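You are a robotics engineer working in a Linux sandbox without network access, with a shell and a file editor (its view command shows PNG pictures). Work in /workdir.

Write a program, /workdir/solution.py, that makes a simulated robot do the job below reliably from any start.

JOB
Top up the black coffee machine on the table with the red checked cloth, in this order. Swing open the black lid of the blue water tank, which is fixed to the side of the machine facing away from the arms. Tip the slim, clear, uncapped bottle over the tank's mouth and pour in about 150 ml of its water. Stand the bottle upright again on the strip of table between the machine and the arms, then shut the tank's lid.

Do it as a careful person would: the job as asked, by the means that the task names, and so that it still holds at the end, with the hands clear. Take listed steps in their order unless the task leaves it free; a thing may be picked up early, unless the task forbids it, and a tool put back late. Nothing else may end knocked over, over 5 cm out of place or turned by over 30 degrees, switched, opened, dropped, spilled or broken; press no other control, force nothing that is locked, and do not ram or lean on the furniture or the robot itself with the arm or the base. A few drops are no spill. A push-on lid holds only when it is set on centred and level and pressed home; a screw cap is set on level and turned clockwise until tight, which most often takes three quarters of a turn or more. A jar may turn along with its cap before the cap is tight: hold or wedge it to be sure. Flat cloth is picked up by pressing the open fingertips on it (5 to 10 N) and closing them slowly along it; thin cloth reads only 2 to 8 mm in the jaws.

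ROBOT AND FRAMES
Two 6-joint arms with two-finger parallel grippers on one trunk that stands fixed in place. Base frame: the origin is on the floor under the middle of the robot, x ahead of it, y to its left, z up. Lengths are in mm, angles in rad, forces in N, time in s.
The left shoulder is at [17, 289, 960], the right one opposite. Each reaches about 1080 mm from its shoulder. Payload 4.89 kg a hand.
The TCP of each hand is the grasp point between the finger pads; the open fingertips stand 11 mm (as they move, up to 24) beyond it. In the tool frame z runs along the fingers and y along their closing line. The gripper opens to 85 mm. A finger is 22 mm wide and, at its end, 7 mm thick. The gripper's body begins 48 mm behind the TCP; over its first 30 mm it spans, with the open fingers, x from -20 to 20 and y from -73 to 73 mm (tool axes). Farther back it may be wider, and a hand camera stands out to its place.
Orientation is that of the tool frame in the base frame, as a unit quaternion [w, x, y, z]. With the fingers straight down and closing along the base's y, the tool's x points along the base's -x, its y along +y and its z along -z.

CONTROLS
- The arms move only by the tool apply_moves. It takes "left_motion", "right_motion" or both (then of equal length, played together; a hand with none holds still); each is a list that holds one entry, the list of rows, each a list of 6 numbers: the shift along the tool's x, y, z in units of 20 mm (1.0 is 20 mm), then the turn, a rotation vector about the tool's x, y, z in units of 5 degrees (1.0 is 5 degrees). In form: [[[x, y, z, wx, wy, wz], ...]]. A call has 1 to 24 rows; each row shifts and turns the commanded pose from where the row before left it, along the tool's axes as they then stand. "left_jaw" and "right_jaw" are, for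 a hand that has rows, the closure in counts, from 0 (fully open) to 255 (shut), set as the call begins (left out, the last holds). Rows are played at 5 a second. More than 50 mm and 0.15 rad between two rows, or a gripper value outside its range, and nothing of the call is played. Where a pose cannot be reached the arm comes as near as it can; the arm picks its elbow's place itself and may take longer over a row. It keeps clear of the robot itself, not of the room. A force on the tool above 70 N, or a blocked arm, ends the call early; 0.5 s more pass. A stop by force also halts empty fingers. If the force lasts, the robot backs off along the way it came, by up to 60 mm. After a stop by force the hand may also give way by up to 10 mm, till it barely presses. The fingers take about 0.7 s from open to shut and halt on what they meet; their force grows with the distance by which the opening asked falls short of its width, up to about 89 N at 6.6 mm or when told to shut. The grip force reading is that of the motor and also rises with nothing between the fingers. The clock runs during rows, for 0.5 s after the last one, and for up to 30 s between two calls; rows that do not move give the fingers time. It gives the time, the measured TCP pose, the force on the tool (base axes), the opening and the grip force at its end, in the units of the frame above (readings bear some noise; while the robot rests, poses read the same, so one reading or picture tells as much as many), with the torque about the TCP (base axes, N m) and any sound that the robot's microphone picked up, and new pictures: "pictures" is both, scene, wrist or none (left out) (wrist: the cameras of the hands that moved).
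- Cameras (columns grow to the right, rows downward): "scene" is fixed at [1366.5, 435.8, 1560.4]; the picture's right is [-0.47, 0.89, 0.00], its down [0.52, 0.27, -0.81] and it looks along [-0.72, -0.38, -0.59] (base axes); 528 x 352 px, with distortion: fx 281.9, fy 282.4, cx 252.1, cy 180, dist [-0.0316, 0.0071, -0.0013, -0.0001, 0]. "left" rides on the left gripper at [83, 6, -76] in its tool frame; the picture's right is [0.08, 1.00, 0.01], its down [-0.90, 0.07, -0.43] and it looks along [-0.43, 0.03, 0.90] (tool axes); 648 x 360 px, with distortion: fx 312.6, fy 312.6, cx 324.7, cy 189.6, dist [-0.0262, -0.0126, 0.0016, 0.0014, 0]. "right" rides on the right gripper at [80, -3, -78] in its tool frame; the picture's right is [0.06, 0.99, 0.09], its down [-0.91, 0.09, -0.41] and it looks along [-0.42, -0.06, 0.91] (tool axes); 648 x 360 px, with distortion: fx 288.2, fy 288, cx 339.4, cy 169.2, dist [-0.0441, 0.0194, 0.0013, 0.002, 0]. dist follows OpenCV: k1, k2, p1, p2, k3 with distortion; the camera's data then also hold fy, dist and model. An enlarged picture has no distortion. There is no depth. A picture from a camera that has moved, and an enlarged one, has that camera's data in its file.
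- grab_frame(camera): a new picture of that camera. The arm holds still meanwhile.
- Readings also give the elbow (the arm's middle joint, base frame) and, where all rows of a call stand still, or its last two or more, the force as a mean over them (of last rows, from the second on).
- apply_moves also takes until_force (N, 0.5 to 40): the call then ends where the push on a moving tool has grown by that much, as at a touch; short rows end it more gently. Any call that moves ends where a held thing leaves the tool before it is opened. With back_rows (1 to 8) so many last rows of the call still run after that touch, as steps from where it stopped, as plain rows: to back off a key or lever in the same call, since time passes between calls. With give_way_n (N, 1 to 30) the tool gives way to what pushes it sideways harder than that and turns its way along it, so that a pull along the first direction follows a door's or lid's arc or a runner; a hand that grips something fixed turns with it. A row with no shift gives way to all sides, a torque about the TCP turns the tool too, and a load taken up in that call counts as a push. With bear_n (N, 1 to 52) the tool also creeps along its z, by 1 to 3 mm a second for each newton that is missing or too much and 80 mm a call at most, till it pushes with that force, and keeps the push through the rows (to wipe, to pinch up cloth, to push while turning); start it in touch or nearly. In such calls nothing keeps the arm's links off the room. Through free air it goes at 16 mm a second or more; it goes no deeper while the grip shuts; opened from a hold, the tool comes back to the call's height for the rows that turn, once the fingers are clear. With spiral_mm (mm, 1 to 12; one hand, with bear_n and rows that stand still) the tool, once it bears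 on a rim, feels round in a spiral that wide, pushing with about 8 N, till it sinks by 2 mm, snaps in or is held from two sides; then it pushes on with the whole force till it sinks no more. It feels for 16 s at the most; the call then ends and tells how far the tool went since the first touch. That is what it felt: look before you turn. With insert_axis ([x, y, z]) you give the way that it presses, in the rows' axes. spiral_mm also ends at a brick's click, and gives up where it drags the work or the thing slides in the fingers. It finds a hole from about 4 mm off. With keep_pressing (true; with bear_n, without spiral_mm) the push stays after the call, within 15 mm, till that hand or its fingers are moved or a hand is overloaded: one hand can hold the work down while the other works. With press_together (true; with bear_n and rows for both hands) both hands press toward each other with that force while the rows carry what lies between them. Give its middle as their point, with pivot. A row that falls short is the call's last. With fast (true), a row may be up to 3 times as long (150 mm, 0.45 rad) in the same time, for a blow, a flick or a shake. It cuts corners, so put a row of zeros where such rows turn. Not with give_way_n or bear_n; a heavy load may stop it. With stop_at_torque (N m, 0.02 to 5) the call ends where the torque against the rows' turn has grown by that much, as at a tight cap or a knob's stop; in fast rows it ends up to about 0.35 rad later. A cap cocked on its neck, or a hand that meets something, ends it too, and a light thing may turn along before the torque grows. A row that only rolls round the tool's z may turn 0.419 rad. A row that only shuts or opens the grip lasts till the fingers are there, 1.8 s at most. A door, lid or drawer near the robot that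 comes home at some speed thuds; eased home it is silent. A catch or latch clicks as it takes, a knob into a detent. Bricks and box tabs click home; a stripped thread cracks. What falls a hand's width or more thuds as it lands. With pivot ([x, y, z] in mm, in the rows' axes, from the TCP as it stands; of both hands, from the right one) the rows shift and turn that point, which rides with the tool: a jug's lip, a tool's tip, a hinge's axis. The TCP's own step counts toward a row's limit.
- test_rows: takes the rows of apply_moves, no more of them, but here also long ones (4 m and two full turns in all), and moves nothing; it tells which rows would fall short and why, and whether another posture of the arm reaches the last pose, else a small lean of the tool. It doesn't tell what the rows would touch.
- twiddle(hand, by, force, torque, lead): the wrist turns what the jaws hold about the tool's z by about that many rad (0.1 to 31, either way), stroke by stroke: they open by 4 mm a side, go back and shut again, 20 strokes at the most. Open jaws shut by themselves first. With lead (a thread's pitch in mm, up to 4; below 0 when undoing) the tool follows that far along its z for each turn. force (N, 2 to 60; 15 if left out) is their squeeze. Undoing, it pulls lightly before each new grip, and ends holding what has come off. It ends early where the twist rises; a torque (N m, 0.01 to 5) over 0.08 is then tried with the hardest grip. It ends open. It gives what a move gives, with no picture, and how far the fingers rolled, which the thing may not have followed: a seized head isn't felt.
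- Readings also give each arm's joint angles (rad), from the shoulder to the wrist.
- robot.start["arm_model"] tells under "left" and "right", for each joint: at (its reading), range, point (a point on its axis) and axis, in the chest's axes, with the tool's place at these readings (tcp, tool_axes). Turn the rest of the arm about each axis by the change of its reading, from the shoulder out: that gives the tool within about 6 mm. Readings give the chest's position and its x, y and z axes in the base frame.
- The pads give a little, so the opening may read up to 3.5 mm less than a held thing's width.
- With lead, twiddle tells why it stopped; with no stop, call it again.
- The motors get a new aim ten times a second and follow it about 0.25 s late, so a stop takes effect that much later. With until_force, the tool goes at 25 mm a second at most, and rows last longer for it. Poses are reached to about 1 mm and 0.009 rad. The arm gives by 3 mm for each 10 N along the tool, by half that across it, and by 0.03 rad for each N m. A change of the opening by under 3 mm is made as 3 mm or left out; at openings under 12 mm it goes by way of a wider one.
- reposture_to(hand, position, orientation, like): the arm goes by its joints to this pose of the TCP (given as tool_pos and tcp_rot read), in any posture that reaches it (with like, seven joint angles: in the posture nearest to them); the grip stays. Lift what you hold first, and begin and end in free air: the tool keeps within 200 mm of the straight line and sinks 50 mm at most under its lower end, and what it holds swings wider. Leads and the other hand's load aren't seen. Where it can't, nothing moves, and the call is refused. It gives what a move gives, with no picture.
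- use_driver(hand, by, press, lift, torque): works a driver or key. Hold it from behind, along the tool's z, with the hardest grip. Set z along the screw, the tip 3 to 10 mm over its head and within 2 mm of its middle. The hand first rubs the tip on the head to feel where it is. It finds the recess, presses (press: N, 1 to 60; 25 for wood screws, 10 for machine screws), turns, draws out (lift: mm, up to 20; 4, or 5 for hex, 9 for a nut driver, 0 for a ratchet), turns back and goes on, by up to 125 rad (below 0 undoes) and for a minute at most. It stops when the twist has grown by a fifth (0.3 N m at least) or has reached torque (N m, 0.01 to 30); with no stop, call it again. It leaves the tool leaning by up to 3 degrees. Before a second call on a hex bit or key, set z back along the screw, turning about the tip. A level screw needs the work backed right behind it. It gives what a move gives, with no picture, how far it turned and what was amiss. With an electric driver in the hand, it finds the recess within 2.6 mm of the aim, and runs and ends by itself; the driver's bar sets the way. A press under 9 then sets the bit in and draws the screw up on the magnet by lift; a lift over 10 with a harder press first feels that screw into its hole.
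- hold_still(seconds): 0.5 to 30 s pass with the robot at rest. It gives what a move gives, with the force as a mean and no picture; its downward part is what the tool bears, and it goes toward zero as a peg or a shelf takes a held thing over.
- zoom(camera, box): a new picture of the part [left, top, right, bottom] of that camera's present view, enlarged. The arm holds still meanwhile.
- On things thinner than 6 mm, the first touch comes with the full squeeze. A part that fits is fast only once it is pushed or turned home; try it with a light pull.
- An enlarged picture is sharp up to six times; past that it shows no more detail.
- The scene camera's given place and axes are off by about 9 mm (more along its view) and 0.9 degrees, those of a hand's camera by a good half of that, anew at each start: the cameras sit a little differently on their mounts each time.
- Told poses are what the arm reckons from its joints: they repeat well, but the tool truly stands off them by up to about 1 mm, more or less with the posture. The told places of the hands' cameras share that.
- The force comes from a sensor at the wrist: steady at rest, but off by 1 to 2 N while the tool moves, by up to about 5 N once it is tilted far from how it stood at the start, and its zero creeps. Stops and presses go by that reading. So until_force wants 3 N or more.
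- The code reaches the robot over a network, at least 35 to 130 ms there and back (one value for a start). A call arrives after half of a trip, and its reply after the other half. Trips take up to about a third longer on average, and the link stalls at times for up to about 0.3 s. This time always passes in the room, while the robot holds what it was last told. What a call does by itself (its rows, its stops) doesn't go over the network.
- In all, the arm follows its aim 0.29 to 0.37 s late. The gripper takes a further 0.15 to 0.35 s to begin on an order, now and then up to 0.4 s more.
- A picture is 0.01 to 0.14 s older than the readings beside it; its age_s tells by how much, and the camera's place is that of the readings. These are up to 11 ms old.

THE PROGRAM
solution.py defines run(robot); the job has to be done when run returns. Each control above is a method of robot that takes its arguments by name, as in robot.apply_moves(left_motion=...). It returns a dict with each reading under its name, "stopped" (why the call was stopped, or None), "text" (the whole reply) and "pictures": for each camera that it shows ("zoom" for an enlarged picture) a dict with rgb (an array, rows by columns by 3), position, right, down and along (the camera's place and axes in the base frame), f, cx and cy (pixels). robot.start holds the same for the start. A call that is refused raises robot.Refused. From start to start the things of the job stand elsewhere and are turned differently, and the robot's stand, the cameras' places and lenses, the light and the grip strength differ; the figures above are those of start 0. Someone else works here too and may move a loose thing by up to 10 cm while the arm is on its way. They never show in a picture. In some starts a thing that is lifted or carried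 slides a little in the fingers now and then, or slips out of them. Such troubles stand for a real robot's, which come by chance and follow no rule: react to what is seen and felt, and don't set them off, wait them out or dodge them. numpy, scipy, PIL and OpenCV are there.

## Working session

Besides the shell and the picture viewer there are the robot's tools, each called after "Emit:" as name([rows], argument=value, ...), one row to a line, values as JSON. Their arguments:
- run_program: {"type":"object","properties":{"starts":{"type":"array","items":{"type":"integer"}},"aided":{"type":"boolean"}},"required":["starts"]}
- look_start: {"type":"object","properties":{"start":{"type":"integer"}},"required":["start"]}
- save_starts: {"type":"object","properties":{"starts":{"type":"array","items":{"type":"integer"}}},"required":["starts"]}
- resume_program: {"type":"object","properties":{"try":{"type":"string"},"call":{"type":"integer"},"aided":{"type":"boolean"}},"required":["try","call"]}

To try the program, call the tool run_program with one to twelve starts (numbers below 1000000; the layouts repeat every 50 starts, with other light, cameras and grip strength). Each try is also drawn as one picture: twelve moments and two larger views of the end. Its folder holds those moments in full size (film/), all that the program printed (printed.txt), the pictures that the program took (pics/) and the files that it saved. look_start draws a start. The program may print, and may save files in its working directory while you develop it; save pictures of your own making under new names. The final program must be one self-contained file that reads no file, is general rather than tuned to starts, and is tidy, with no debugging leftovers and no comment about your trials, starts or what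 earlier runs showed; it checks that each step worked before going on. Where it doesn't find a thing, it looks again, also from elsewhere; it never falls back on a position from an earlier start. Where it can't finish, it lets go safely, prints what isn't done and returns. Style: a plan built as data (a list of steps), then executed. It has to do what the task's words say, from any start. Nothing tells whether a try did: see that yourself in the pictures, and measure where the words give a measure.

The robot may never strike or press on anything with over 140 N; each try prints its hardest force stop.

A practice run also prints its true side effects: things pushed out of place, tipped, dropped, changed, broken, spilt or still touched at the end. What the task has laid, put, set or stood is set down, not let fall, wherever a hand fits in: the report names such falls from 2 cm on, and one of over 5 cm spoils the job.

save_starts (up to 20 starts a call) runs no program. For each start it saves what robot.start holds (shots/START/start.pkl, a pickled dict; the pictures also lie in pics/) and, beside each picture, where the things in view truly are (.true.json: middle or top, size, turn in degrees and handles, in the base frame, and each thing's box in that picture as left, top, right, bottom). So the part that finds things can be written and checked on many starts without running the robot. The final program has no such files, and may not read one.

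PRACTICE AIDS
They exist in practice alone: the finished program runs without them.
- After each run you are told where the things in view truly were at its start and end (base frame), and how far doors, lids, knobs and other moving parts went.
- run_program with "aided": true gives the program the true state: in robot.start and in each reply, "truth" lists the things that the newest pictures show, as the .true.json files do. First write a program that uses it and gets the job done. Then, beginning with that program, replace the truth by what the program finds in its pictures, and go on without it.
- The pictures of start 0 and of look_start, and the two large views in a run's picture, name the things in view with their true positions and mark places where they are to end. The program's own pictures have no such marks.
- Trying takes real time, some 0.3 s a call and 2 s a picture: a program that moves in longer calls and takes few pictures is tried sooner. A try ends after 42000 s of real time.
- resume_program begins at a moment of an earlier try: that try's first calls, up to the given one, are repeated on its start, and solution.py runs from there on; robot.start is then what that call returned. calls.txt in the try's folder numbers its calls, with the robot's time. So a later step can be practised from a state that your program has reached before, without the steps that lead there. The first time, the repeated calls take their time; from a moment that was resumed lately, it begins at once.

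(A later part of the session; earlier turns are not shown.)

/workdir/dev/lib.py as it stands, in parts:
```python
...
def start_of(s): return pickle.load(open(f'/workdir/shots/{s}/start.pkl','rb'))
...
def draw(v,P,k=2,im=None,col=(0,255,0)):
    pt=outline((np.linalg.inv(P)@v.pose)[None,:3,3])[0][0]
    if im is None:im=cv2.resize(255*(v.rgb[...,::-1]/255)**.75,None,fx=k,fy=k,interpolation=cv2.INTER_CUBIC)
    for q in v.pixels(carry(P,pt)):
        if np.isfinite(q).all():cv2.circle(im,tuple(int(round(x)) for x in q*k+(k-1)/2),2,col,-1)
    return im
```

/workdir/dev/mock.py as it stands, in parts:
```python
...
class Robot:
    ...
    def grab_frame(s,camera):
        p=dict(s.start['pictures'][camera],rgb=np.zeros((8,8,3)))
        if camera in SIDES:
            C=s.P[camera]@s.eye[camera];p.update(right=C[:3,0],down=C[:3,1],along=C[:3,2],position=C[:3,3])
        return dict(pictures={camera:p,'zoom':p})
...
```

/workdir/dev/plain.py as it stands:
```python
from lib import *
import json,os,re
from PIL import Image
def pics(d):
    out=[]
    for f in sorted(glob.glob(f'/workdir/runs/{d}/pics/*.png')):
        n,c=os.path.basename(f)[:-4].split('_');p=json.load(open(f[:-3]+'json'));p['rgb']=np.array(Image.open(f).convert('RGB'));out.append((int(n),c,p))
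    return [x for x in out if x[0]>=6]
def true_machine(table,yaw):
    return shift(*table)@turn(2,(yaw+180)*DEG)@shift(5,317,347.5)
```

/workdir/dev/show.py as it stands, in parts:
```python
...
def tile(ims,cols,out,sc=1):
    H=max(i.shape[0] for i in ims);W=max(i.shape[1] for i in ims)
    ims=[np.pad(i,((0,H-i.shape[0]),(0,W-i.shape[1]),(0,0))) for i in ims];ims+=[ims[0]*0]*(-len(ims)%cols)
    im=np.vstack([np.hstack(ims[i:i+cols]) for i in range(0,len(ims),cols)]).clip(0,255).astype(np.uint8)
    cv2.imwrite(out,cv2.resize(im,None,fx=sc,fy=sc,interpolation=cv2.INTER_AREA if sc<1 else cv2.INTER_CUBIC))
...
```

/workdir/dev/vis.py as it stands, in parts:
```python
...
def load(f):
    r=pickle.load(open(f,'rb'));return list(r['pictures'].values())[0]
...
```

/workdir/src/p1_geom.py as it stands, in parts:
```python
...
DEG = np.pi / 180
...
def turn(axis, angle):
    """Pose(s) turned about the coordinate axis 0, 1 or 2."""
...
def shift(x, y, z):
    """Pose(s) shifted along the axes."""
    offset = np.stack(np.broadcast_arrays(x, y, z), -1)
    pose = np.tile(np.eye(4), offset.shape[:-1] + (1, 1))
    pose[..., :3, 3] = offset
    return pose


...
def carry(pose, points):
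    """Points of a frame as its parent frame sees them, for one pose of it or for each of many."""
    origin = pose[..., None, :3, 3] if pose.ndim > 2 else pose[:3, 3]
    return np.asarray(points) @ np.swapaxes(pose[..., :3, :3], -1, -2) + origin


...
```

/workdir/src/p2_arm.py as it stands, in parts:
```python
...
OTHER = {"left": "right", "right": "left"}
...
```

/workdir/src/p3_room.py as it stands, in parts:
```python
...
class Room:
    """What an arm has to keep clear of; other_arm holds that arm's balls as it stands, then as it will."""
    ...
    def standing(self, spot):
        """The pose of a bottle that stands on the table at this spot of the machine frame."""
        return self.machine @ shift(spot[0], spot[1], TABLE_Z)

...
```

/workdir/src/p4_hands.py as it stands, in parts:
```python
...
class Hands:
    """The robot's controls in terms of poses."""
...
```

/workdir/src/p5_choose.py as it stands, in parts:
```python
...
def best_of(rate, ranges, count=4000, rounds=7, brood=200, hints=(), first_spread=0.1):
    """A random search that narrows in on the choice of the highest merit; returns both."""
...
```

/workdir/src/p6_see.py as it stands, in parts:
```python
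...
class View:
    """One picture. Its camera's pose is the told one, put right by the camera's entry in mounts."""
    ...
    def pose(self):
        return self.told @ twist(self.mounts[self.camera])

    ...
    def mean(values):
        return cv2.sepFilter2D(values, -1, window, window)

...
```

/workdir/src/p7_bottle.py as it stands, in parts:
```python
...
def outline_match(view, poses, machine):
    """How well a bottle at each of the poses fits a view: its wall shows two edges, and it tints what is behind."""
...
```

```bash
cd /workdir/dev && export OMP_NUM_THREADS=1 OPENBLAS_NUM_THREADS=1 && cat > t_519.py <<'EOF'
from plain import *
d='028_start519';P=pics(d);m,mo=pickle.load(open('/tmp/519cal.pk','rb'))
class Rb:start=start_of(519)
hand='left';eye=np.linalg.inv(Hands(Rb).pose(hand))@View(hand,Rb.start['pictures'][hand],mo).told
t=[View(c,p,mo).told@np.linalg.inv(eye) for n,c,p in P if n==147][0]@shift(0,0,50)
g0=np.linalg.inv(Room(m).standing(carry(np.linalg.inv(m),t[:3,3])[:2]))@t;print('planned h',g0[2,3],'pitch',np.arcsin(-g0[2,2])/DEG,'xup',g0[2,0])
I=[i for i,x in enumerate(P) if x[1]=='zoom'];ims=[]
for k in range(0,len(I),3):
    S=[]
    for i in I[k:k+3]:
        a,b=View(hand,P[i-1][2],mo),View(OTHER[hand],P[i][2],mo);S+=[(x,a.told@np.linalg.inv(eye)) for x in(a,b)]
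    roll=0 if g0[2,0]<0 else np.pi
    def G(c):return shift(c[:,0],0,c[:,1])@turn(1,np.pi/2+c[:,2])@turn(2,roll)
    def rate(c):return np.mean([outline_match(v,t@np.linalg.inv(G(c)),m) for v,t in S],0)
    me,c=best_of(rate,[(-15,15),(60,150),(-10*DEG,75*DEG)],8000,12,300)
    print(k//3,'%.2f'%me,c/[1,1,DEG],[round(float(outline_match(v,t@np.linalg.inv(G(c[None])),m)[0]),2) for v,t in S],flush=True)
    if k in(0,3,6):ims+=[draw(v,t@np.linalg.inv(G(c[None])[0]),1) for v,t in S[:2]]
tile([cv2.resize(i,(648,360)) for i in ims],2,'/tmp/a1.png')
EOF
python t_519.py; grep -h " grip " ../runs/0[12]*_start*/log.txt | awk '{print}' | sed 's/err.*//' | sed 's/\[/[ /;s/\]/ ]/' | awk '{p=$10; if(p>3||p<-3||$6>8||$6<-8||$8>8||$8<-8)print}' | head -60
```

```text
planned h 74.19961451381766 pitch 19.23527616390757 xup 0.9441545940509402
0 0.20 [ -4.18 137.08  36.95] [0.08, 0.26, 0.11, 0.31, 0.1, 0.35]
1 0.23 [ -5.3  137.64  39.44] [0.06, 0.38, 0.06, 0.37, 0.09, 0.41]
2 0.22 [-13.74 148.12  74.49] [0.42, -0.01, 0.42, 0.04, 0.42, 0.02]
3 0.26 [ -5.33 139.53  40.7 ] [0.06, 0.42, 0.05, 0.48, 0.09, 0.45]
4 0.22 [ -5.72 136.73  36.23] [0.09, 0.36, 0.1, 0.31, 0.12, 0.34]
5 0.19 [ -6.62 140.61  69.5 ] [-0.06, 0.25, 0.3, 0.1, 0.37, 0.15]
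6 0.15 [ -2.97 142.83  39.11] [0.03, 0.25, 0.07, 0.27, 0.08, 0.18]
7 0.18 [-14.94 148.53  17.15] [0.05, 0.31, 0.05, 0.3, 0.06, 0.31]
8 0.19 [ -2.39 148.47  44.27] [0.01, 0.44, 0.02, 0.35, 0.03, 0.28]
9 0.15 [ -0.64 145.95  65.86] [0.22, 0.03, 0.22, 0.05, 0.25, 0.11]
26 grip 0.34 slide [  1.4   0.9  -2.55 -0.14 -4.23 -0.44 ] 
32 grip 0.36 slide [  2.16  0.74 -2.66 -0.09 -4.09 -0.33 ] 
38 grip 0.33 slide [  3.2   0.74 -4.18 -0.1  -6.26 -0.37 ] 
20 grip 0.48 slide [ -19.87   1.35  -8.78  -0.03   1.36   0.09 ] 
26 grip 0.44 slide [ -19.21   1.9   -7.98   0.01   1.07  -0.03 ] 
32 grip 0.42 slide [ -19.45   1.57  -7.8   -0.05   2.48   0.16 ] 
38 grip 0.41 slide [ -19.36   1.28  -8.96   0.01   3.65   0.   ] 
44 grip 0.41 slide [ -19.25   1.3   -9.    -0.     3.91   0.03 ] 
37 grip 0.46 slide [ -8.63 -0.19  1.02  0.01  4.08 -0.02 ] 
43 grip 0.42 slide [ -11.81  -0.3    1.7   -0.15   3.02   0.28 ] 
22 grip 0.15 slide [ -23.76  -0.36 -11.57   0.28  -0.79  -0.81 ] 
28 grip 0.31 slide [ -23.88   1.35  -8.95   0.33  -0.84  -0.94 ] 
34 grip 0.29 slide [ -24.2    1.28  -8.75   0.32  -0.31  -0.93 ] 
40 grip 0.30 slide [ -24.54   0.51  -7.03   0.2   -0.1   -0.57 ] 
46 grip 0.31 slide [ -24.52   0.44  -6.89   0.21   0.21  -0.6  ] 
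25 grip 0.35 slide [ -13.75  -1.24 -10.21   0.11   1.13  -0.24 ] 
31 grip 0.35 slide [ -14.36  -0.99 -11.1    0.09   0.25  -0.2  ] 
37 grip 0.36 slide [ -13.66  -1.33 -11.78  -0.03  -0.74   0.06 ] 
43 grip 0.34 slide [ -11.17  -0.52 -12.54  -0.08  -2.62   0.15 ] 
20 grip 0.29 slide [  1.42 -0.24 -8.38  0.19 -1.11 -0.39 ] 
26 grip 0.31 slide [  0.88 -0.2  -8.26  0.17 -0.77 -0.36 ] 
25 grip 0.33 slide [ -33.39  -1.31 -16.73  -0.22   2.04   0.49 ] 
36 grip 0.32 slide [ -10.56   0.66  -3.04  -0.24   4.98   0.58 ] 
42 grip 0.28 slide [ -10.73  -0.32  -5.6   -0.27   4.75   0.63 ] 
48 grip 0.28 slide [ -10.82  -0.6   -6.43  -0.2    5.1    0.5  ] 
54 grip 0.28 slide [ -10.71  -0.9   -5.85  -0.02   4.14   0.15 ] 
32 grip 0.30 slide [ -1.3   1.3  -5.29 -0.13 -3.14 -0.36 ] 
20 grip 0.32 slide [ -1.91  2.   -9.74  0.12 -3.53  0.39 ] 
26 grip 0.35 slide [  -2.71   2.81 -10.     0.11  -3.75   0.36 ] 
32 grip 0.35 slide [ -2.67  2.95 -9.94  0.19 -3.45  0.58 ] 
38 grip 0.35 slide [ -3.23  2.73 -9.89  0.22 -2.63  0.63 ] 
```

View /tmp/a1.png

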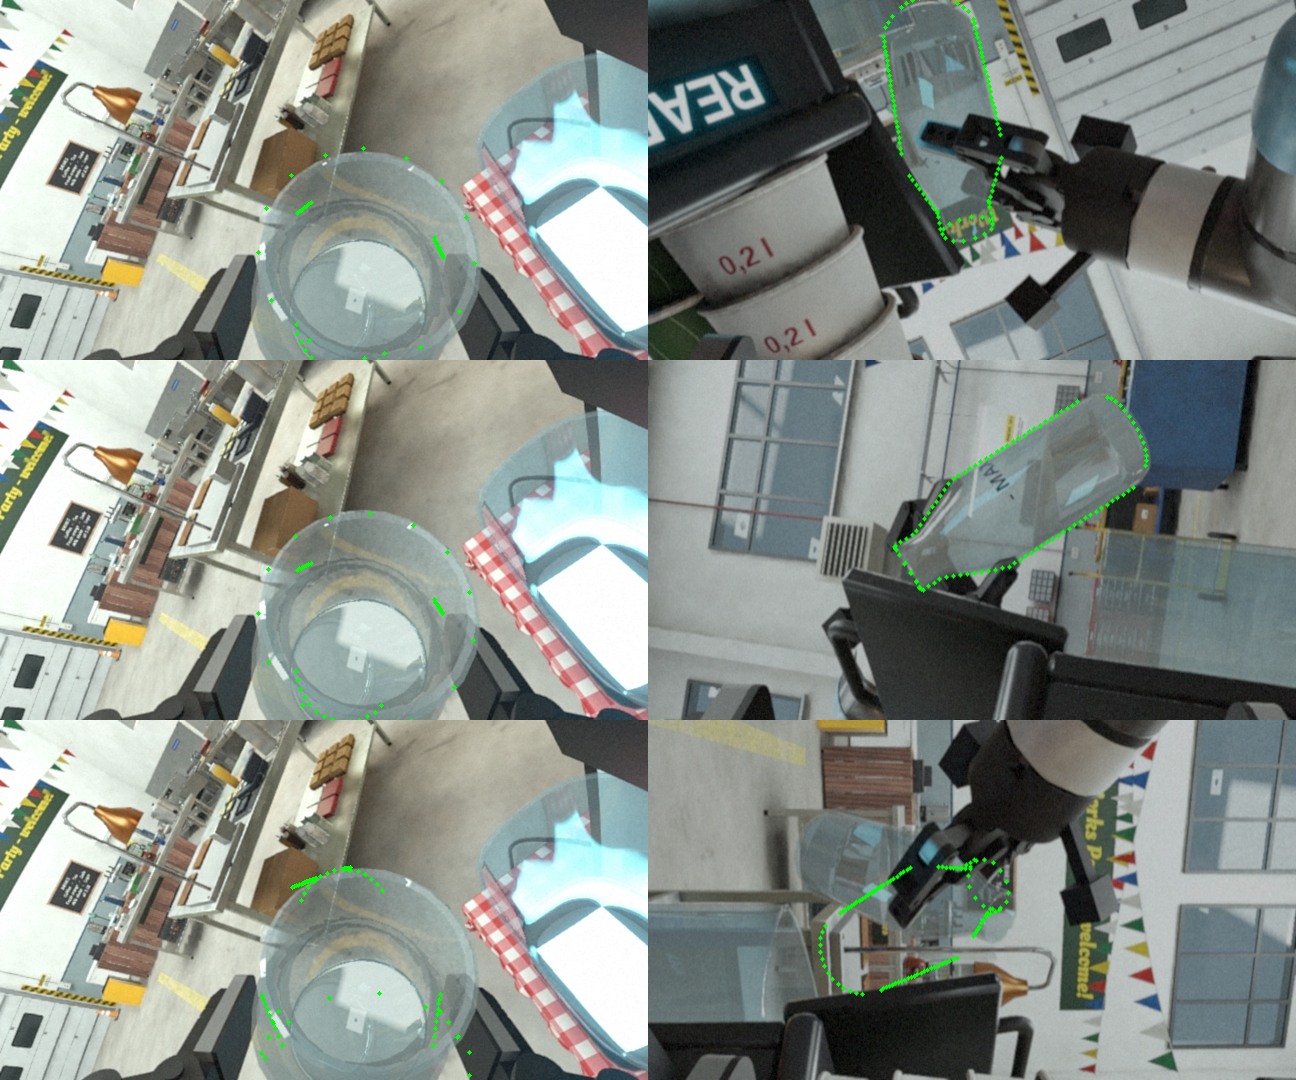

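```bash
cd /workdir && cat > dev/probe.py <<'EOF'
import numpy as np
from scipy.spatial.transform import Rotation
np.set_printoptions(suppress=True,precision=1)
def run(robot):
    s=robot.start
    print(s['stopped'],[l for l in s['text'].split('\n') if not l.startswith(('left_','right_','chest'))])
    for hand in('left','right'):
        if s[hand+'_width']>83 or s[hand+'_width']<10:continue
        r=robot.grab_frame(camera=hand);w,x,y,z=s[hand+'_tcp_rot'];R=Rotation.from_quat([x,y,z,w]).as_matrix()
        print(hand,s[hand+'_tool_pos'],'up in tool',R[2].round(2).tolist(),s[hand+'_width'],s[hand+'_gripper_force'],s[hand+'_force'],s[hand+'_joint angles'])
        for t in r.get('truth',[]):
            if t['name']=='soda bottle':print(t['centre'],t['tilt'],'in tool',R.T@(np.array(t['centre'])-s[hand+'_tool_pos']))
EOF
cp dev/probe.py solution.py
```

```text
(no output)
```

Emit:
resume_program(try="028_start519", call=130, aided=true)

```text
start 519: the program ran to its end; ended at 206 s after 1 calls; force stops 0; side effects: soda bottle is still touched; picture: runs/030_start519/film.png
truly, at the start (base frame, mm): water tank lid middle [840.0, 88.0, 1066.0], turned to 14.5 degrees (shut 0.0, open 80.0); soda bottle middle [405.0, 31.0, 808.0], turned -23.0 degrees; coffee machine water tank middle [836.0, 84.0, 914.0], turned -138.0 degrees; coffee table top [538.0, -137.0, 710.0], turned 132.0 degrees; paper cup middle [703.0, 60.0, 1225.0], turned 95.0 degrees; paper cup middle [703.0, 60.0, 1191.0], turned 95.0 degrees; paper cup middle [625.0, -10.0, 1122.0], turned 95.0 degrees; paper cup middle [703.0, 60.0, 1156.0], turned 95.0 degrees; capsule flap middle [622.0, 104.0, 1020.0], turned to -0.0 degrees (shut 0.0, open 85.0); paper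 cup middle [703.0, 60.0, 1122.0], turned 95.0 degrees; sugar sachet middle [678.0, -94.0, 1139.0], turned -44.0 degrees; wooden stirrer middle [685.0, -98.0, 1143.0], turned -47.0 degrees; sugar sachet middle [680.0, -96.0, 1133.0], turned -49.0 degrees; small coffee button middle [585.0, 4.0, 1021.0], slid to -0.0 (shut 0.0, open 4.0); wooden stirrer middle [693.0, -90.0, 1143.0], turned -48.0 degrees; sugar sachet middle [686.0, -103.0, 1127.0], turned -46.0 degrees
truly, at the end (base frame, mm): water tank lid middle [810.0, 60.0, 1114.0], turned to 80.0 degrees (shut 0.0, open 80.0); soda bottle middle [405.0, 30.0, 887.0], turned -23.0 degrees; coffee machine water tank middle [836.0, 84.0, 914.0], turned -138.0 degrees; coffee table top [538.0, -137.0, 710.0], turned 132.0 degrees; capsule flap middle [622.0, 104.0, 1020.0], turned to -0.0 degrees (shut 0.0, open 85.0); coffee machine power switch middle [622.0, -107.0, 981.0], turned to 90.0 degrees (shut 0.0, open 90.0); coffee capsule middle [593.0, -129.0, 722.0], turned 91.0 degrees; coffee capsule middle [609.0, -184.0, 722.0], turned 135.0 degrees; paper cup middle [625.0, -10.0, 1122.0], turned 95.0 degrees; coffee capsule middle [662.0, -212.0, 722.0], turned 87.0 degrees; sugar sachet middle [687.0, -103.0, 1086.0], turned -50.0 degrees; clear food tub middle [698.0, -86.0, 1101.0], turned -48.0 degrees; sugar sachet middle [687.0, -104.0, 1109.0], turned -47.0 degrees; paper cup middle [703.0, 60.0, 1122.0], turned 95.0 degrees; sugar sachet middle [691.0, -108.0, 1104.0], turned -48.0 degrees; sugar sachet middle [680.0, -96.0, 1133.0], turned -49.0 degrees
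truly, parts that move: water tank lid turns from 0 (shut) to 80 (open) degrees: 14.5 at the start, 14.5 to 80 on the way, 80 at the end; capsule flap turns from 0 (shut) to 85 (open) degrees: -0 at the start, -0 to -0 on the way, -0 at the end; small coffee button slides from 0 (shut) to 4 (open) mm: -0 at the start, -0 to -0 on the way, -0 at the end; large coffee button slides from 0 (shut) to 4 (open) mm: -0 at the start, -0 to -0 on the way, -0 at the end; coffee machine power switch turns from 0 (shut) to 90 (open) degrees: 90 at the start, 90 to 90 on the way, 90 at the end; hot water button slides from 0 (shut) to 4 (open) mm: -0 at the start, -0 to -0 on the way, -0 at the end; used capsule drawer slides from 0 (shut) to 100 (open) mm: 0 at the start, 0 to 0 on the way, 0 at the end
None ['t: 205.4', "left joints allow a turn about the tool's z of: [3.84, -2.269]"]
left [404.6, 28.6, 863.5] up in tool [0.94, -0.01, -0.33] 79.7 34.1 [1.6, 1.4, -2.9] [0.108, 0.433, 0.0, 2.173, 1.892, 0.452, 0.799]
[405.0, 30.0, 887.0] 0 in tool [21.7  0.1 -9.1]
```

Emit:
resume_program(try="028_start519", call=136, aided=true)

```text
start 519: the program ran to its end; ended at 215 s after 1 calls; force stops 0; side effects: soda bottle is still touched; picture: runs/031_start519/film.png
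truly, at the start (base frame, mm): water tank lid middle [840.0, 88.0, 1066.0], turned to 14.5 degrees (shut 0.0, open 80.0); soda bottle middle [405.0, 31.0, 808.0], turned -23.0 degrees; coffee machine water tank middle [836.0, 84.0, 914.0], turned -138.0 degrees; coffee table top [538.0, -137.0, 710.0], turned 132.0 degrees; paper cup middle [703.0, 60.0, 1225.0], turned 95.0 degrees; paper cup middle [703.0, 60.0, 1191.0], turned 95.0 degrees; paper cup middle [625.0, -10.0, 1122.0], turned 95.0 degrees; paper cup middle [703.0, 60.0, 1156.0], turned 95.0 degrees; capsule flap middle [622.0, 104.0, 1020.0], turned to -0.0 degrees (shut 0.0, open 85.0); paper cup middle [703.0, 60.0, 1122.0], turned 95.0 degrees; sugar sachet middle [678.0, -94.0, 1139.0], turned -44.0 degrees; wooden stirrer middle [685.0, -98.0, 1143.0], turned -47.0 degrees; sugar sachet middle [680.0, -96.0, 1133.0], turned -49.0 degrees; small coffee button middle [585.0, 4.0, 1021.0], slid to -0.0 (shut 0.0, open 4.0); wooden stirrer middle [693.0, -90.0, 1143.0], turned -48.0 degrees; sugar sachet middle [686.0, -103.0, 1127.0], turned -46.0 degrees
truly, at the end (base frame, mm): water tank lid middle [810.0, 60.0, 1114.0], turned to 80.0 degrees (shut 0.0, open 80.0); soda bottle middle [610.0, 361.0, 872.0], turned 44.0 degrees; coffee machine water tank middle [836.0, 84.0, 914.0], turned -138.0 degrees; coffee table top [538.0, -137.0, 710.0], turned 132.0 degrees; paper cup middle [651.0, 119.0, 832.0], turned 78.0 degrees; capsule flap middle [622.0, 104.0, 1020.0], turned to -0.0 degrees (shut 0.0, open 85.0); used capsule drawer middle [618.0, 108.0, 732.0], slid to 0.0 (shut 0.0, open 100.0); paper cup middle [703.0, 60.0, 1122.0], turned 95.0 degrees; paper cup middle [703.0,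 60.0, 1156.0], turned 95.0 degrees; paper cup middle [703.0, 60.0, 1191.0], turned 95.0 degrees; paper cup middle [625.0, -10.0, 1122.0], turned 95.0 degrees; paper cup middle [758.0, 7.0, 1122.0], turned 95.0 degrees; paper cup middle [703.0, 60.0, 1225.0], turned 95.0 degrees
truly, parts that move: water tank lid turns from 0 (shut) to 80 (open) degrees: 14.5 at the start, 14.5 to 80 on the way, 80 at the end; capsule flap turns from 0 (shut) to 85 (open) degrees: -0 at the start, -0 to -0 on the way, -0 at the end; small coffee button slides from 0 (shut) to 4 (open) mm: -0 at the start, -0 to -0 on the way, -0 at the end; coffee machine power switch turns from 0 (shut) to 90 (open) degrees: 90 at the start, 90 to 90 on the way, 90 at the end; used capsule drawer slides from 0 (shut) to 100 (open) mm: 0 at the start, 0 to 0 on the way, 0 at the end
None ['t: 215.3', "left joints allow a turn about the tool's z of: [4.712, -1.222]"]
left [613.4, 359.5, 912.8] up in tool [0.63, 0.1, -0.77] 77.2 28.8 [0.3, 0.6, -3.3] [-0.436, 0.23, 0.0, 2.11, 2.328, 0.878, 1.714]
[610.0, 361.0, 872.0] 12 in tool [-28.2  -2.1  29.6]
```

Emit:
resume_program(try="028_start519", call=138, aided=true)

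```text
start 519: the program ran to its end; ended at 221 s after 1 calls; force stops 0; side effects: soda bottle tipped; soda bottle is still touched; picture: runs/032_start519/film.png
truly, at the start (base frame, mm): water tank lid middle [840.0, 88.0, 1066.0], turned to 14.5 degrees (shut 0.0, open 80.0); soda bottle middle [405.0, 31.0, 808.0], turned -23.0 degrees; coffee machine water tank middle [836.0, 84.0, 914.0], turned -138.0 degrees; coffee table top [538.0, -137.0, 710.0], turned 132.0 degrees; paper cup middle [703.0, 60.0, 1225.0], turned 95.0 degrees; paper cup middle [703.0, 60.0, 1191.0], turned 95.0 degrees; paper cup middle [625.0, -10.0, 1122.0], turned 95.0 degrees; paper cup middle [703.0, 60.0, 1156.0], turned 95.0 degrees; capsule flap middle [622.0, 104.0, 1020.0], turned to -0.0 degrees (shut 0.0, open 85.0); paper cup middle [703.0, 60.0, 1122.0], turned 95.0 degrees; sugar sachet middle [678.0, -94.0, 1139.0], turned -44.0 degrees; wooden stirrer middle [685.0, -98.0, 1143.0], turned -47.0 degrees; sugar sachet middle [680.0, -96.0, 1133.0], turned -49.0 degrees; small coffee button middle [585.0, 4.0, 1021.0], slid to -0.0 (shut 0.0, open 4.0); wooden stirrer middle [693.0, -90.0, 1143.0], turned -48.0 degrees; sugar sachet middle [686.0, -103.0, 1127.0], turned -46.0 degrees
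truly, at the end (base frame, mm): water tank lid middle [810.0, 60.0, 1114.0], turned to 80.0 degrees (shut 0.0, open 80.0); soda bottle middle [943.0, 177.0, 1108.0], turned 44.0 degrees; coffee machine water tank middle [836.0, 84.0, 914.0], turned -138.0 degrees; coffee table top [538.0, -137.0, 710.0], turned 132.0 degrees; paper cup middle [758.0, 7.0, 1122.0], turned 95.0 degrees; paper cup middle [758.0, 7.0, 1156.0], turned 95.0 degrees; paper cup middle [758.0, 7.0, 1191.0], turned 95.0 degrees; paper cup middle [703.0, 60.0, 1122.0], turned 95.0 degrees; paper cup middle [703.0, 60.0, 1156.0], turned 95.0 degrees; paper cup middle [758.0, 7.0, 1225.0], turned 95.0 degrees; paper cup middle [703.0, 60.0, 1191.0], turned 95.0 degrees; paper cup middle [703.0, 60.0, 1225.0], turned 95.0 degrees; sugar sachet middle [718.0, -79.0, 1139.0], turned -51.0 degrees; wooden stirrer middle [711.0, -74.0, 1143.0], turned -47.0 degrees; sugar sachet middle [720.0, -81.0, 1098.0], turned -48.0 degrees; capsule flap middle [622.0, 104.0, 1020.0], turned to -0.0 degrees (shut 0.0, open 85.0)
truly, parts that move: water tank lid turns from 0 (shut) to 80 (open) degrees: 14.5 at the start, 14.5 to 80 on the way, 80 at the end; capsule flap turns from 0 (shut) to 85 (open) degrees: -0 at the start, -0 to -0 on the way, -0 at the end; small coffee button slides from 0 (shut) to 4 (open) mm: -0 at the start, -0 to -0 on the way, -0 at the end; used capsule drawer slides from 0 (shut) to 100 (open) mm: 0 at the start, 0 to 0 on the way, 0 at the end
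None ['t: 221.1', "left joints allow a turn about the tool's z of: [4.887, -1.047]"]
left [914.5, 173.2, 1138.8] up in tool [0.6, -0.66, -0.46] 76.4 33.3 [0.6, 1.5, -3.3] [-0.044, 0.656, 0.0, 1.25, 2.862, 0.908, 1.895]
[943.0, 177.0, 1108.0] 43 in tool [-28.7  -0.6  30.8]
```

```bash
cd /workdir; for d in runs/02[0-5]_start*; do [ -f $d/log.txt ] && echo $d $(grep "^jaw 7\|^jaw 80" $d/log.txt | awk '{print $2"/"$3}') ; done | tail -50
```

```text
runs/020_start220 79.7/58.0
runs/020_start301 79.6/74.6 76.0/73.5
runs/020_start303 76.0/56.5
runs/020_start309 79.4/96.0
runs/020_start311 79.2/57.5
runs/020_start313 76.6/94.7 79.4/97.1
runs/020_start314 79.6/64.7
runs/020_start319 79.5/37.7
runs/020_start322 76.9/77.1
runs/020_start325 79.6/65.9 79.2/66.2 76.0/64.0
runs/020_start326 78.5/39.4
runs/020_start328 79.2/76.0
runs/023_start325
runs/025_start314 79.6/64.8
runs/025_start328 79.2/76.0
runs/025_start401 79.7/48.0 78.8/48.2
runs/025_start405 78.7/45.1
runs/025_start411 79.2/77.9
runs/025_start413 77.2/63.9 77.5/69.7 75.9/67.1
runs/025_start416 79.1/83.3
runs/025_start420 79.6/61.9
runs/025_start422 76.8/57.8
runs/025_start423 78.0/25.7
runs/025_start425 79.6/50.7 78.4/49.9
runs/025_start426 77.2/48.7
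```

Emit:
resume_program(try="028_start519", call=134, aided=true)

```text
start 519: the program ran to its end; ended at 212 s after 1 calls; force stops 0; side effects: soda bottle is still touched; picture: runs/033_start519/film.png
truly, at the start (base frame, mm): water tank lid middle [840.0, 88.0, 1066.0], turned to 14.5 degrees (shut 0.0, open 80.0); soda bottle middle [405.0, 31.0, 808.0], turned -23.0 degrees; coffee machine water tank middle [836.0, 84.0, 914.0], turned -138.0 degrees; coffee table top [538.0, -137.0, 710.0], turned 132.0 degrees; paper cup middle [703.0, 60.0, 1225.0], turned 95.0 degrees; paper cup middle [703.0, 60.0, 1191.0], turned 95.0 degrees; paper cup middle [625.0, -10.0, 1122.0], turned 95.0 degrees; paper cup middle [703.0, 60.0, 1156.0], turned 95.0 degrees; capsule flap middle [622.0, 104.0, 1020.0], turned to -0.0 degrees (shut 0.0, open 85.0); paper cup middle [703.0, 60.0, 1122.0], turned 95.0 degrees; sugar sachet middle [678.0, -94.0, 1139.0], turned -44.0 degrees; wooden stirrer middle [685.0, -98.0, 1143.0], turned -47.0 degrees; sugar sachet middle [680.0, -96.0, 1133.0], turned -49.0 degrees; small coffee button middle [585.0, 4.0, 1021.0], slid to -0.0 (shut 0.0, open 4.0); wooden stirrer middle [693.0, -90.0, 1143.0], turned -48.0 degrees; sugar sachet middle [686.0, -103.0, 1127.0], turned -46.0 degrees
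truly, at the end (base frame, mm): water tank lid middle [810.0, 60.0, 1114.0], turned to 80.0 degrees (shut 0.0, open 80.0); soda bottle middle [452.0, 172.0, 810.0], turned 8.0 degrees; coffee machine water tank middle [836.0, 84.0, 914.0], turned -138.0 degrees; coffee table top [538.0, -137.0, 710.0], turned 132.0 degrees; paper cup middle [651.0, 119.0, 832.0], turned 78.0 degrees; used capsule drawer middle [618.0, 108.0, 732.0], slid to 0.0 (shut 0.0, open 100.0); capsule flap middle [622.0, 104.0, 1020.0], turned to -0.0 degrees (shut 0.0, open 85.0); coffee machine power switch middle [622.0, -107.0, 981.0], turned to 90.0 degrees (shut 0.0, open 90.0); coffee capsule middle [593.0, -129.0, 722.0], turned 91.0 degrees; paper cup middle [625.0, -10.0, 1122.0], turned 95.0 degrees; paper cup middle [703.0, 60.0, 1122.0], turned 95.0 degrees; coffee capsule middle [609.0, -184.0, 722.0], turned 135.0 degrees; paper cup middle [703.0, 60.0, 1156.0], turned 95.0 degrees; sugar sachet middle [687.0, -103.0, 1086.0], turned -50.0 degrees; clear food tub middle [698.0, -86.0, 1101.0], turned -48.0 degrees; paper cup middle [703.0, 60.0, 1191.0], turned 95.0 degrees
truly, parts that move: water tank lid turns from 0 (shut) to 80 (open) degrees: 14.5 at the start, 14.5 to 80 on the way, 80 at the end; capsule flap turns from 0 (shut) to 85 (open) degrees: -0 at the start, -0 to -0 on the way, -0 at the end; small coffee button slides from 0 (shut) to 4 (open) mm: -0 at the start, -0 to -0 on the way, -0 at the end; coffee machine power switch turns from 0 (shut) to 90 (open) degrees: 90 at the start, 90 to 90 on the way, 90 at the end; used capsule drawer slides from 0 (shut) to 100 (open) mm: 0 at the start, 0 to 0 on the way, 0 at the end
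None ['t: 212.3', "left joints allow a turn about the tool's z of: [4.014, -2.094]"]
left [453.4, 160.9, 850.4] up in tool [0.83, 0.16, -0.53] 76.4 33.7 [0.9, 0.9, 0.8] [-0.152, 0.337, 0.0, 2.199, 1.901, 0.723, 0.979]
[453.0, 172.0, 810.0] 4 in tool [-39.8  -3.4  12.7]
```

Emit:
resume_program(try="028_start501", call=344, aided=true)

```text
start 501: the program ran to its end; ended at 523 s after 1 calls; force stops 0; side effects: soda bottle is still touched; picture: runs/034_start501/film.png
truly, at the start (base frame, mm): water tank lid middle [784.0, 11.0, 1083.0], turned to 14.6 degrees (shut 0.0, open 80.0); soda bottle middle [690.0, 454.0, 825.0], turned 23.0 degrees; coffee machine water tank middle [781.0, 15.0, 931.0], turned 129.0 degrees; coffee table top [579.0, 327.0, 728.0], turned 39.0 degrees; wooden stirrer middle [608.0, 178.0, 1161.0], turned -141.0 degrees; sugar sachet middle [612.0, 184.0, 1156.0], turned -138.0 degrees; sugar sachet middle [604.0, 177.0, 1144.0], turned -140.0 degrees; sugar sachet middle [610.0, 182.0, 1150.0], turned -142.0 degrees; wooden stirrer middle [616.0, 169.0, 1161.0], turned -141.0 degrees; sugar sachet middle [607.0, 179.0, 1138.0], turned -138.0 degrees; wooden stirrer middle [623.0, 159.0, 1161.0], turned -141.0 degrees; sugar sachet middle [602.0, 176.0, 1127.0], turned -141.0 degrees; sugar sachet middle [598.0, 172.0, 1121.0], turned -141.0 degrees; sugar sachet middle [609.0, 181.0, 1133.0], turned -138.0 degrees; sugar sachet middle [626.0, 143.0, 1156.0], turned -144.0 degrees; wooden stirrer middle [631.0, 150.0, 1161.0], turned -141.0 degrees
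truly, at the end (base frame, mm): water tank lid middle [758.0, 43.0, 1131.0], turned to 80.0 degrees (shut 0.0, open 80.0); soda bottle middle [688.0, 413.0, 826.0], turned -38.0 degrees; coffee machine water tank middle [781.0, 15.0, 931.0], turned 129.0 degrees; hot water button middle [717.0, 271.0, 958.0], slid to -0.0 (shut 0.0, open 4.0); coffee capsule middle [578.0, 300.0, 739.0], turned -15.0 degrees; large coffee button middle [717.0, 271.0, 998.0], slid to -0.0 (shut 0.0, open 4.0); small coffee button middle [717.0, 271.0, 1038.0], slid to -0.0 (shut 0.0, open 4.0); coffee machine power switch middle [603.0, 241.0, 998.0], turned to 90.0 degrees (shut 0.0, open 90.0); paper cup middle [807.0, 204.0, 849.0], turned -24.0 degrees; coffee capsule middle [538.0, 263.0, 739.0], turned -5.0 degrees; used capsule drawer middle [818.0, 231.0, 749.0], slid to 0.0 (shut 0.0, open 100.0); capsule flap middle [814.0, 227.0, 1037.0], turned to -0.0 degrees (shut 0.0, open 85.0); coffee capsule middle [491.0, 229.0, 739.0], turned -34.0 degrees; paper cup middle [700.0, 232.0, 1139.0], turned 2.0 degrees; clear food tub middle [620.0, 164.0, 1119.0], turned -141.0 degrees; sugar sachet middle [612.0, 184.0, 1156.0], turned -138.0 degrees
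truly, parts that move: water tank lid turns from 0 (shut) to 80 (open) degrees: 14.6 at the start, 14.6 to 80 on the way, 80 at the end; coffee machine power switch turns from 0 (shut) to 90 (open) degrees: 90 at the start, 90 to 90 on the way, 90 at the end; small coffee button slides from 0 (shut) to 4 (open) mm: -0 at the start, -0 to -0 on the way, -0 at the end; large coffee button slides from 0 (shut) to 4 (open) mm: -0 at the start, -0 to -0 on the way, -0 at the end; capsule flap turns from 0 (shut) to 85 (open) degrees: -0 at the start, -0 to -0 on the way, -0 at the end; hot water button slides from 0 (shut) to 4 (open) mm: -0 at the start, -0 to -0 on the way, -0 at the end; used capsule drawer slides from 0 (shut) to 100 (open) mm: 0 at the start, 0 to 0 on the way, 0 at the end
stopped in row 14 (left hand): the force on the tool changed by as much as was asked; the commanded pose now lies on the row's line, as far along as the tool got ['t: 522.9', "left joints allow a turn about the tool's z of: [3.491, -2.618]", "stopped in row 14 (left hand): the force on the tool changed by as much as was asked; the commanded pose now lies on the row's line, as far along as the tool got"]
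left [688.2, 414.5, 861.5] up in tool [0.98, 0.0, -0.22] 78.5 53.4 [-0.5, -0.9, -1.7] [-0.579, 0.744, 0.0, 1.585, 1.258, 0.48, 0.456]
[688.0, 413.0, 826.0] 1 in tool [-34.3   0.3   9.3]
```

```bash
cd /workdir; cat src/p3_room.py
```

```text
# ---------------------------------------------------------------- the things and the free space

TABLE_Z = -347.5
TABLE_TOP = (-277.0, 273.0, -393.0, 143.0)
STRIP = (-245.0, 235.0, -377.0, -257.0)
TABLE_BOXES = [[-300, 296, -415, 165, -1100, TABLE_Z], [-3000, 3000, -3000, 3000, -1100, TABLE_Z - 250]]
CORD_BOXES = [[138, 200, -110, -55, TABLE_Z, -285], [270, 355, -45, 20, -1100, -330]]
MACHINE_BOXES = [
    [-82, 138, -222, 0, TABLE_Z, 22],        # housing
    [-212, -70, -168, -18, TABLE_Z, -285],   # drip tray
    [-160, -80, -132, -52, TABLE_Z, -195],   # cup on the tray
    [-185, -70, -142, -42, -160, -28],       # brewing head
    [0, 60, -250, -200, -108, -48],          # power knob
    [-80, 76, -100, -18, 0, 212],            # stacked cups
    [-80, 140, -212, -118, 0, 108],          # cup, sugar and stirrers
]
CLUTTER_HEIGHT = 32.0
MAP_MIDDLE, MAP_REACH, MAP_STEP = shift(0, -125, TABLE_Z), 400.0, 4.0
TANK_BOX = [-56, 120, -5, 112, TABLE_Z, -17]
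STAND_BOXES = [[-110, 170, -550, 550, 735, 800], [-80, 25, -40, 40, 0, 1500], [-130, 60, -110, 110, 1450, 1800],
               [-15, 135, 345, 495, 790, 960], [-15, 135, -495, -345, 790, 960],
               [-900, -250, -2e3, 2e3, 0, 3e3], [-900, 2e3, 900, 2e3, 0, 3e3], [-900, 2e3, -2e3, -900, 0, 3e3]]
VAN = turn(2, 53 * DEG)
VAN_BOXES = [
    [-4000, -595, -2700, -735, -1100, 1500],   # body of the van beside the table
    [-600, -40, -1200, -985, -500, 1500],      # its open rear door
    [-4000, -845, -750, -550, 170, 420],       # ledge of its hatch
    [-4000, -1400, -750, 0, 640, 1500],        # awning
]
MOUTH = np.array([32.0, 53.0, -17.0])
LID_OPEN = 80 * DEG
LID_BOXES = [[-59, 123, 0, 116, -14, 0], [-14, 76, 116, 139, -13, -1]]
HANDLE_MIDDLE, HANDLE_HALF, HANDLE_RADIUS = np.array([31.0, 133.0, -7.0]), 39.5, 5.5
BOTTLE_HEIGHT, BOTTLE_RADIUS, NECK_RADIUS = 195.0, 39.0, 19.0
BOTTLE_SHAPE = np.array([[0, 33.5], [9, 40.0], [130, 40.0], [175, 20.0], [195, 20.0]])
FACET = 36 * DEG
BOTTLE_BALLS = np.vstack([ball_chain([0, 0, 42], [0, 0, 122], 42, 4), [[0, 0, 158, 29], [0, 0, 182, 23]],
                          [[27 * np.cos(a), 27 * np.sin(a), 13, 14] for a in np.arange(8) * np.pi / 4]])
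CLEARANCE, OWN_CLEARANCE = 30.0, 21.0
CARRY_TILT, MOST_TILT = 45 * DEG, 102 * DEG
JOINT_WEIGHTS = np.array([1.6, 1.6, 1.2, 0.7, 0.7, 0.4])
RNG = np.random.default_rng(0)


@dataclass
class Room:
    """What an arm has to keep clear of; other_arm holds that arm's balls as it stands, then as it will."""
    machine: np.ndarray
    lid_angles: tuple = (0.0, 20 * DEG, 40 * DEG)
    bottle: np.ndarray = None
    clutter: np.ndarray = None
    other_arm: tuple = ()

    def standing(self, spot):
        """The pose of a bottle that stands on the table at this spot of the machine frame."""
        return self.machine @ shift(spot[0], spot[1], TABLE_Z)

    def elbow_room(self, spots):
        """Distance from spots of the machine frame to the nearest part of the table not seen bare."""
        if self.clutter is None:
            return np.zeros(spots.shape[:-1])
        cells = np.clip((spots - MAP_MIDDLE[:2, 3] + MAP_REACH) // MAP_STEP, 0, len(self.clutter) - 1).astype(int)
        return self.clutter[cells[..., 0], cells[..., 1]]

    def block(self, spot):
        """Count a spot of the table as not bare."""
        cells = floor_plan(MAP_MIDDLE, MAP_REACH, MAP_STEP)[..., :2]
        self.clutter = np.minimum(self.clutter, np.maximum(np.linalg.norm(cells - spot, axis=-1) - BOTTLE_RADIUS, 0))

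    def hides(self, eyes, points):
        """Whether the machine or the other arm lies between eyes and points of the machine frame."""
        arm = place_balls(np.linalg.inv(self.machine), self.other_arm[0])
        blocked = hidden(eyes, points, MACHINE_BOXES + [TANK_BOX]) | screened(eyes, points, arm[arm[:, 3] > 10])
        for lid in turn(0, -np.array(self.lid_angles)):
            blocked |= hidden(carry(lid, eyes), carry(lid, points), LID_BOXES)
        return blocked

    def gap(self, hand, joints, tool_balls):
        """Least distance from the arm to anything else, for each set of joint angles."""
        upper, fore, wrist, tool, elbow, cuff = arm_balls(hand, joints, tool_balls)
        balls = np.concatenate([upper[..., 5:, :], fore, wrist, tool], -2)
        own = [box_gap(balls, STAND_BOXES), ball_gap(np.concatenate([wrist, tool], -2), upper),
               ball_gap(tool, np.concatenate([fore, wrist[..., :1, :]], -2))]
        own += [ball_gap(balls, other) for other in self.other_arm]
        gaps = [2 * (np.minimum.reduce(own) - OWN_CLEARANCE)]
        balls = np.concatenate([balls, elbow, cuff], -2)
        if self.bottle is not None:
            gaps.append(ball_gap(balls, place_balls(self.standing(self.bottle), BOTTLE_BALLS[:6])))
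        balls[..., :3] = carry(np.linalg.inv(self.machine), balls[..., :3])
        above = np.maximum(balls[..., 2] - TABLE_Z - CLUTTER_HEIGHT, 0)
        gaps.append((np.hypot(self.elbow_room(balls[..., :2]), above) - balls[..., 3]).min(-1))
        gaps.append(box_gap(balls, MACHINE_BOXES + CORD_BOXES + TABLE_BOXES + [TANK_BOX]))
        gaps.append(box_gap(balls @ VAN, VAN_BOXES) - 10)
        gaps += [box_gap(balls @ turn(0, angle), LID_BOXES) for angle in self.lid_angles]
        return np.minimum.reduce(gaps)

    def rate(self, hand, paths, tool_balls):
        """Joint angles along paths of tool poses, with each path's least joint room and least gap."""
        joints = solve_arm(hand, paths)
        room = joint_room(joints).min(-1)
        if paths.shape[1] > 1:
            room[np.abs(np.diff(joints, axis=1)).max((1, 2)) > 0.7] = -1
        gap = np.full(len(paths), -np.inf)
        reached = np.flatnonzero(room > 0)
        for part in np.array_split(reached, len(reached) // 100 + 1):
            if len(part):
                gap[part] = self.gap(hand, joints[part], tool_balls).min(-1)
        return joints, room, gap

    def route(self, hand, start, goal, tool_balls, grip=None):
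        """Joint waypoints from start to goal through free space; a bottle held by grip stays fairly upright."""
        ends = np.array([start, goal])
        least_room = min(0.02, joint_room(ends).min() - 0.005)
        end_gaps = self.gap(hand, ends, tool_balls)

        def advance(a, b, clearance):
            """The farthest posture that the straight way from a to b reaches."""
            line = np.linspace(a, b, int(np.abs((b - a) * JOINT_WEIGHTS).sum() / 0.05) + 2)
            for first in range(1, len(line), 16):
                joints = line[first:first + 16]
                away = np.linalg.norm((joints[:, None] - ends) * JOINT_WEIGHTS, axis=-1)
                needed = np.minimum(clearance, (end_gaps - 2 + 50 * away ** 2).min(-1))
                free = (self.gap(hand, joints, tool_balls) >= needed) & (joint_room(joints) > least_room)
                if grip is not None:
                    free &= tool_pose(hand, joints)[:, 2, :3] @ grip[2, :3] > np.cos(CARRY_TILT + 5 * DEG)
                if not free.all():
                    return line[first + np.argmin(free) - 1]
            return b

        for clearance in (CLEARANCE, 0.7 * CLEARANCE, 0.4 * CLEARANCE):
            ways = (connect(start, goal, self.postures(hand, ends, grip), partial(advance, clearance=clearance))
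                    for _ in range(3))
            ways = list(itertools.takewhile(bool, ways))
            if ways:
                return min(ways, key=lambda way: np.linalg.norm(np.diff(way, axis=0) * JOINT_WEIGHTS, axis=1).sum())
        raise Failed(f"the {hand} arm finds no free way")

    def postures(self, hand, ends, grip, count=6000):
        """Random postures: around and between two ends, and with the bottle upright anywhere about the machine."""
        share = np.clip(RNG.uniform(-0.5, 1.5, (count, 1)), 0, 1)
        spread = RNG.uniform(0.1, 1.0, (count, 1)) * RNG.normal(size=(count, 6)) / JOINT_WEIGHTS
        joints = ends[0] + share * (ends[1] - ends[0]) + spread
        if grip is not None:
            x, y, z, spin = RNG.uniform([-550, -700, -300, 0], [550, 450, 350, 2 * np.pi], (count, 4)).T
            joints = np.vstack([joints, solve_arm(hand, self.machine @ shift(x, y, z) @ turn(2, spin) @ grip)])
            joints = joints[tool_pose(hand, joints)[:, 2, :3] @ grip[2, :3] > np.cos(CARRY_TILT)]
        return RNG.permutation(joints[joint_room(joints) > 0.05])[:1200]


def connect(start, goal, targets, advance):
    """Grow a tree of free moves from either end toward the targets till the two meet."""
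    def grow(tree, target):
        tips = np.array([branch[-1] for branch in tree])
        branch = tree[np.linalg.norm((tips - target) * JOINT_WEIGHTS, axis=1).argmin()]
        reached = advance(branch[-1], target)
        if reached is not target:
            reached = 0.8 * reached + 0.2 * branch[-1]
        tree.append(branch + [reached])
        return reached

    if advance(start, goal) is goal:
        return [start, goal]
    trees = [[[start]], [[goal]]]
    for k, target in enumerate(targets):
        tip = grow(trees[k % 2], target)
        if grow(trees[1 - k % 2], tip) is tip:
            return shorten(trees[0][-1] + trees[1][-1][-2::-1], advance)
    return None


def shorten(way, advance):
    """Cut the corners of a way wherever that is free."""
    for _ in range(4):
        dense = [q for a, b in zip(way, way[1:]) for q in np.linspace(a, b, 5)[:-1]] + way[-1:]
        here, way = 0, dense[:1]
        while here < len(dense) - 1:
            here = next(k for k in range(len(dense) - 1, here, -1)
                        if k == here + 1 or advance(dense[here], dense[k]) is dense[k])
            way.insert(0, dense[here])
    return way
```

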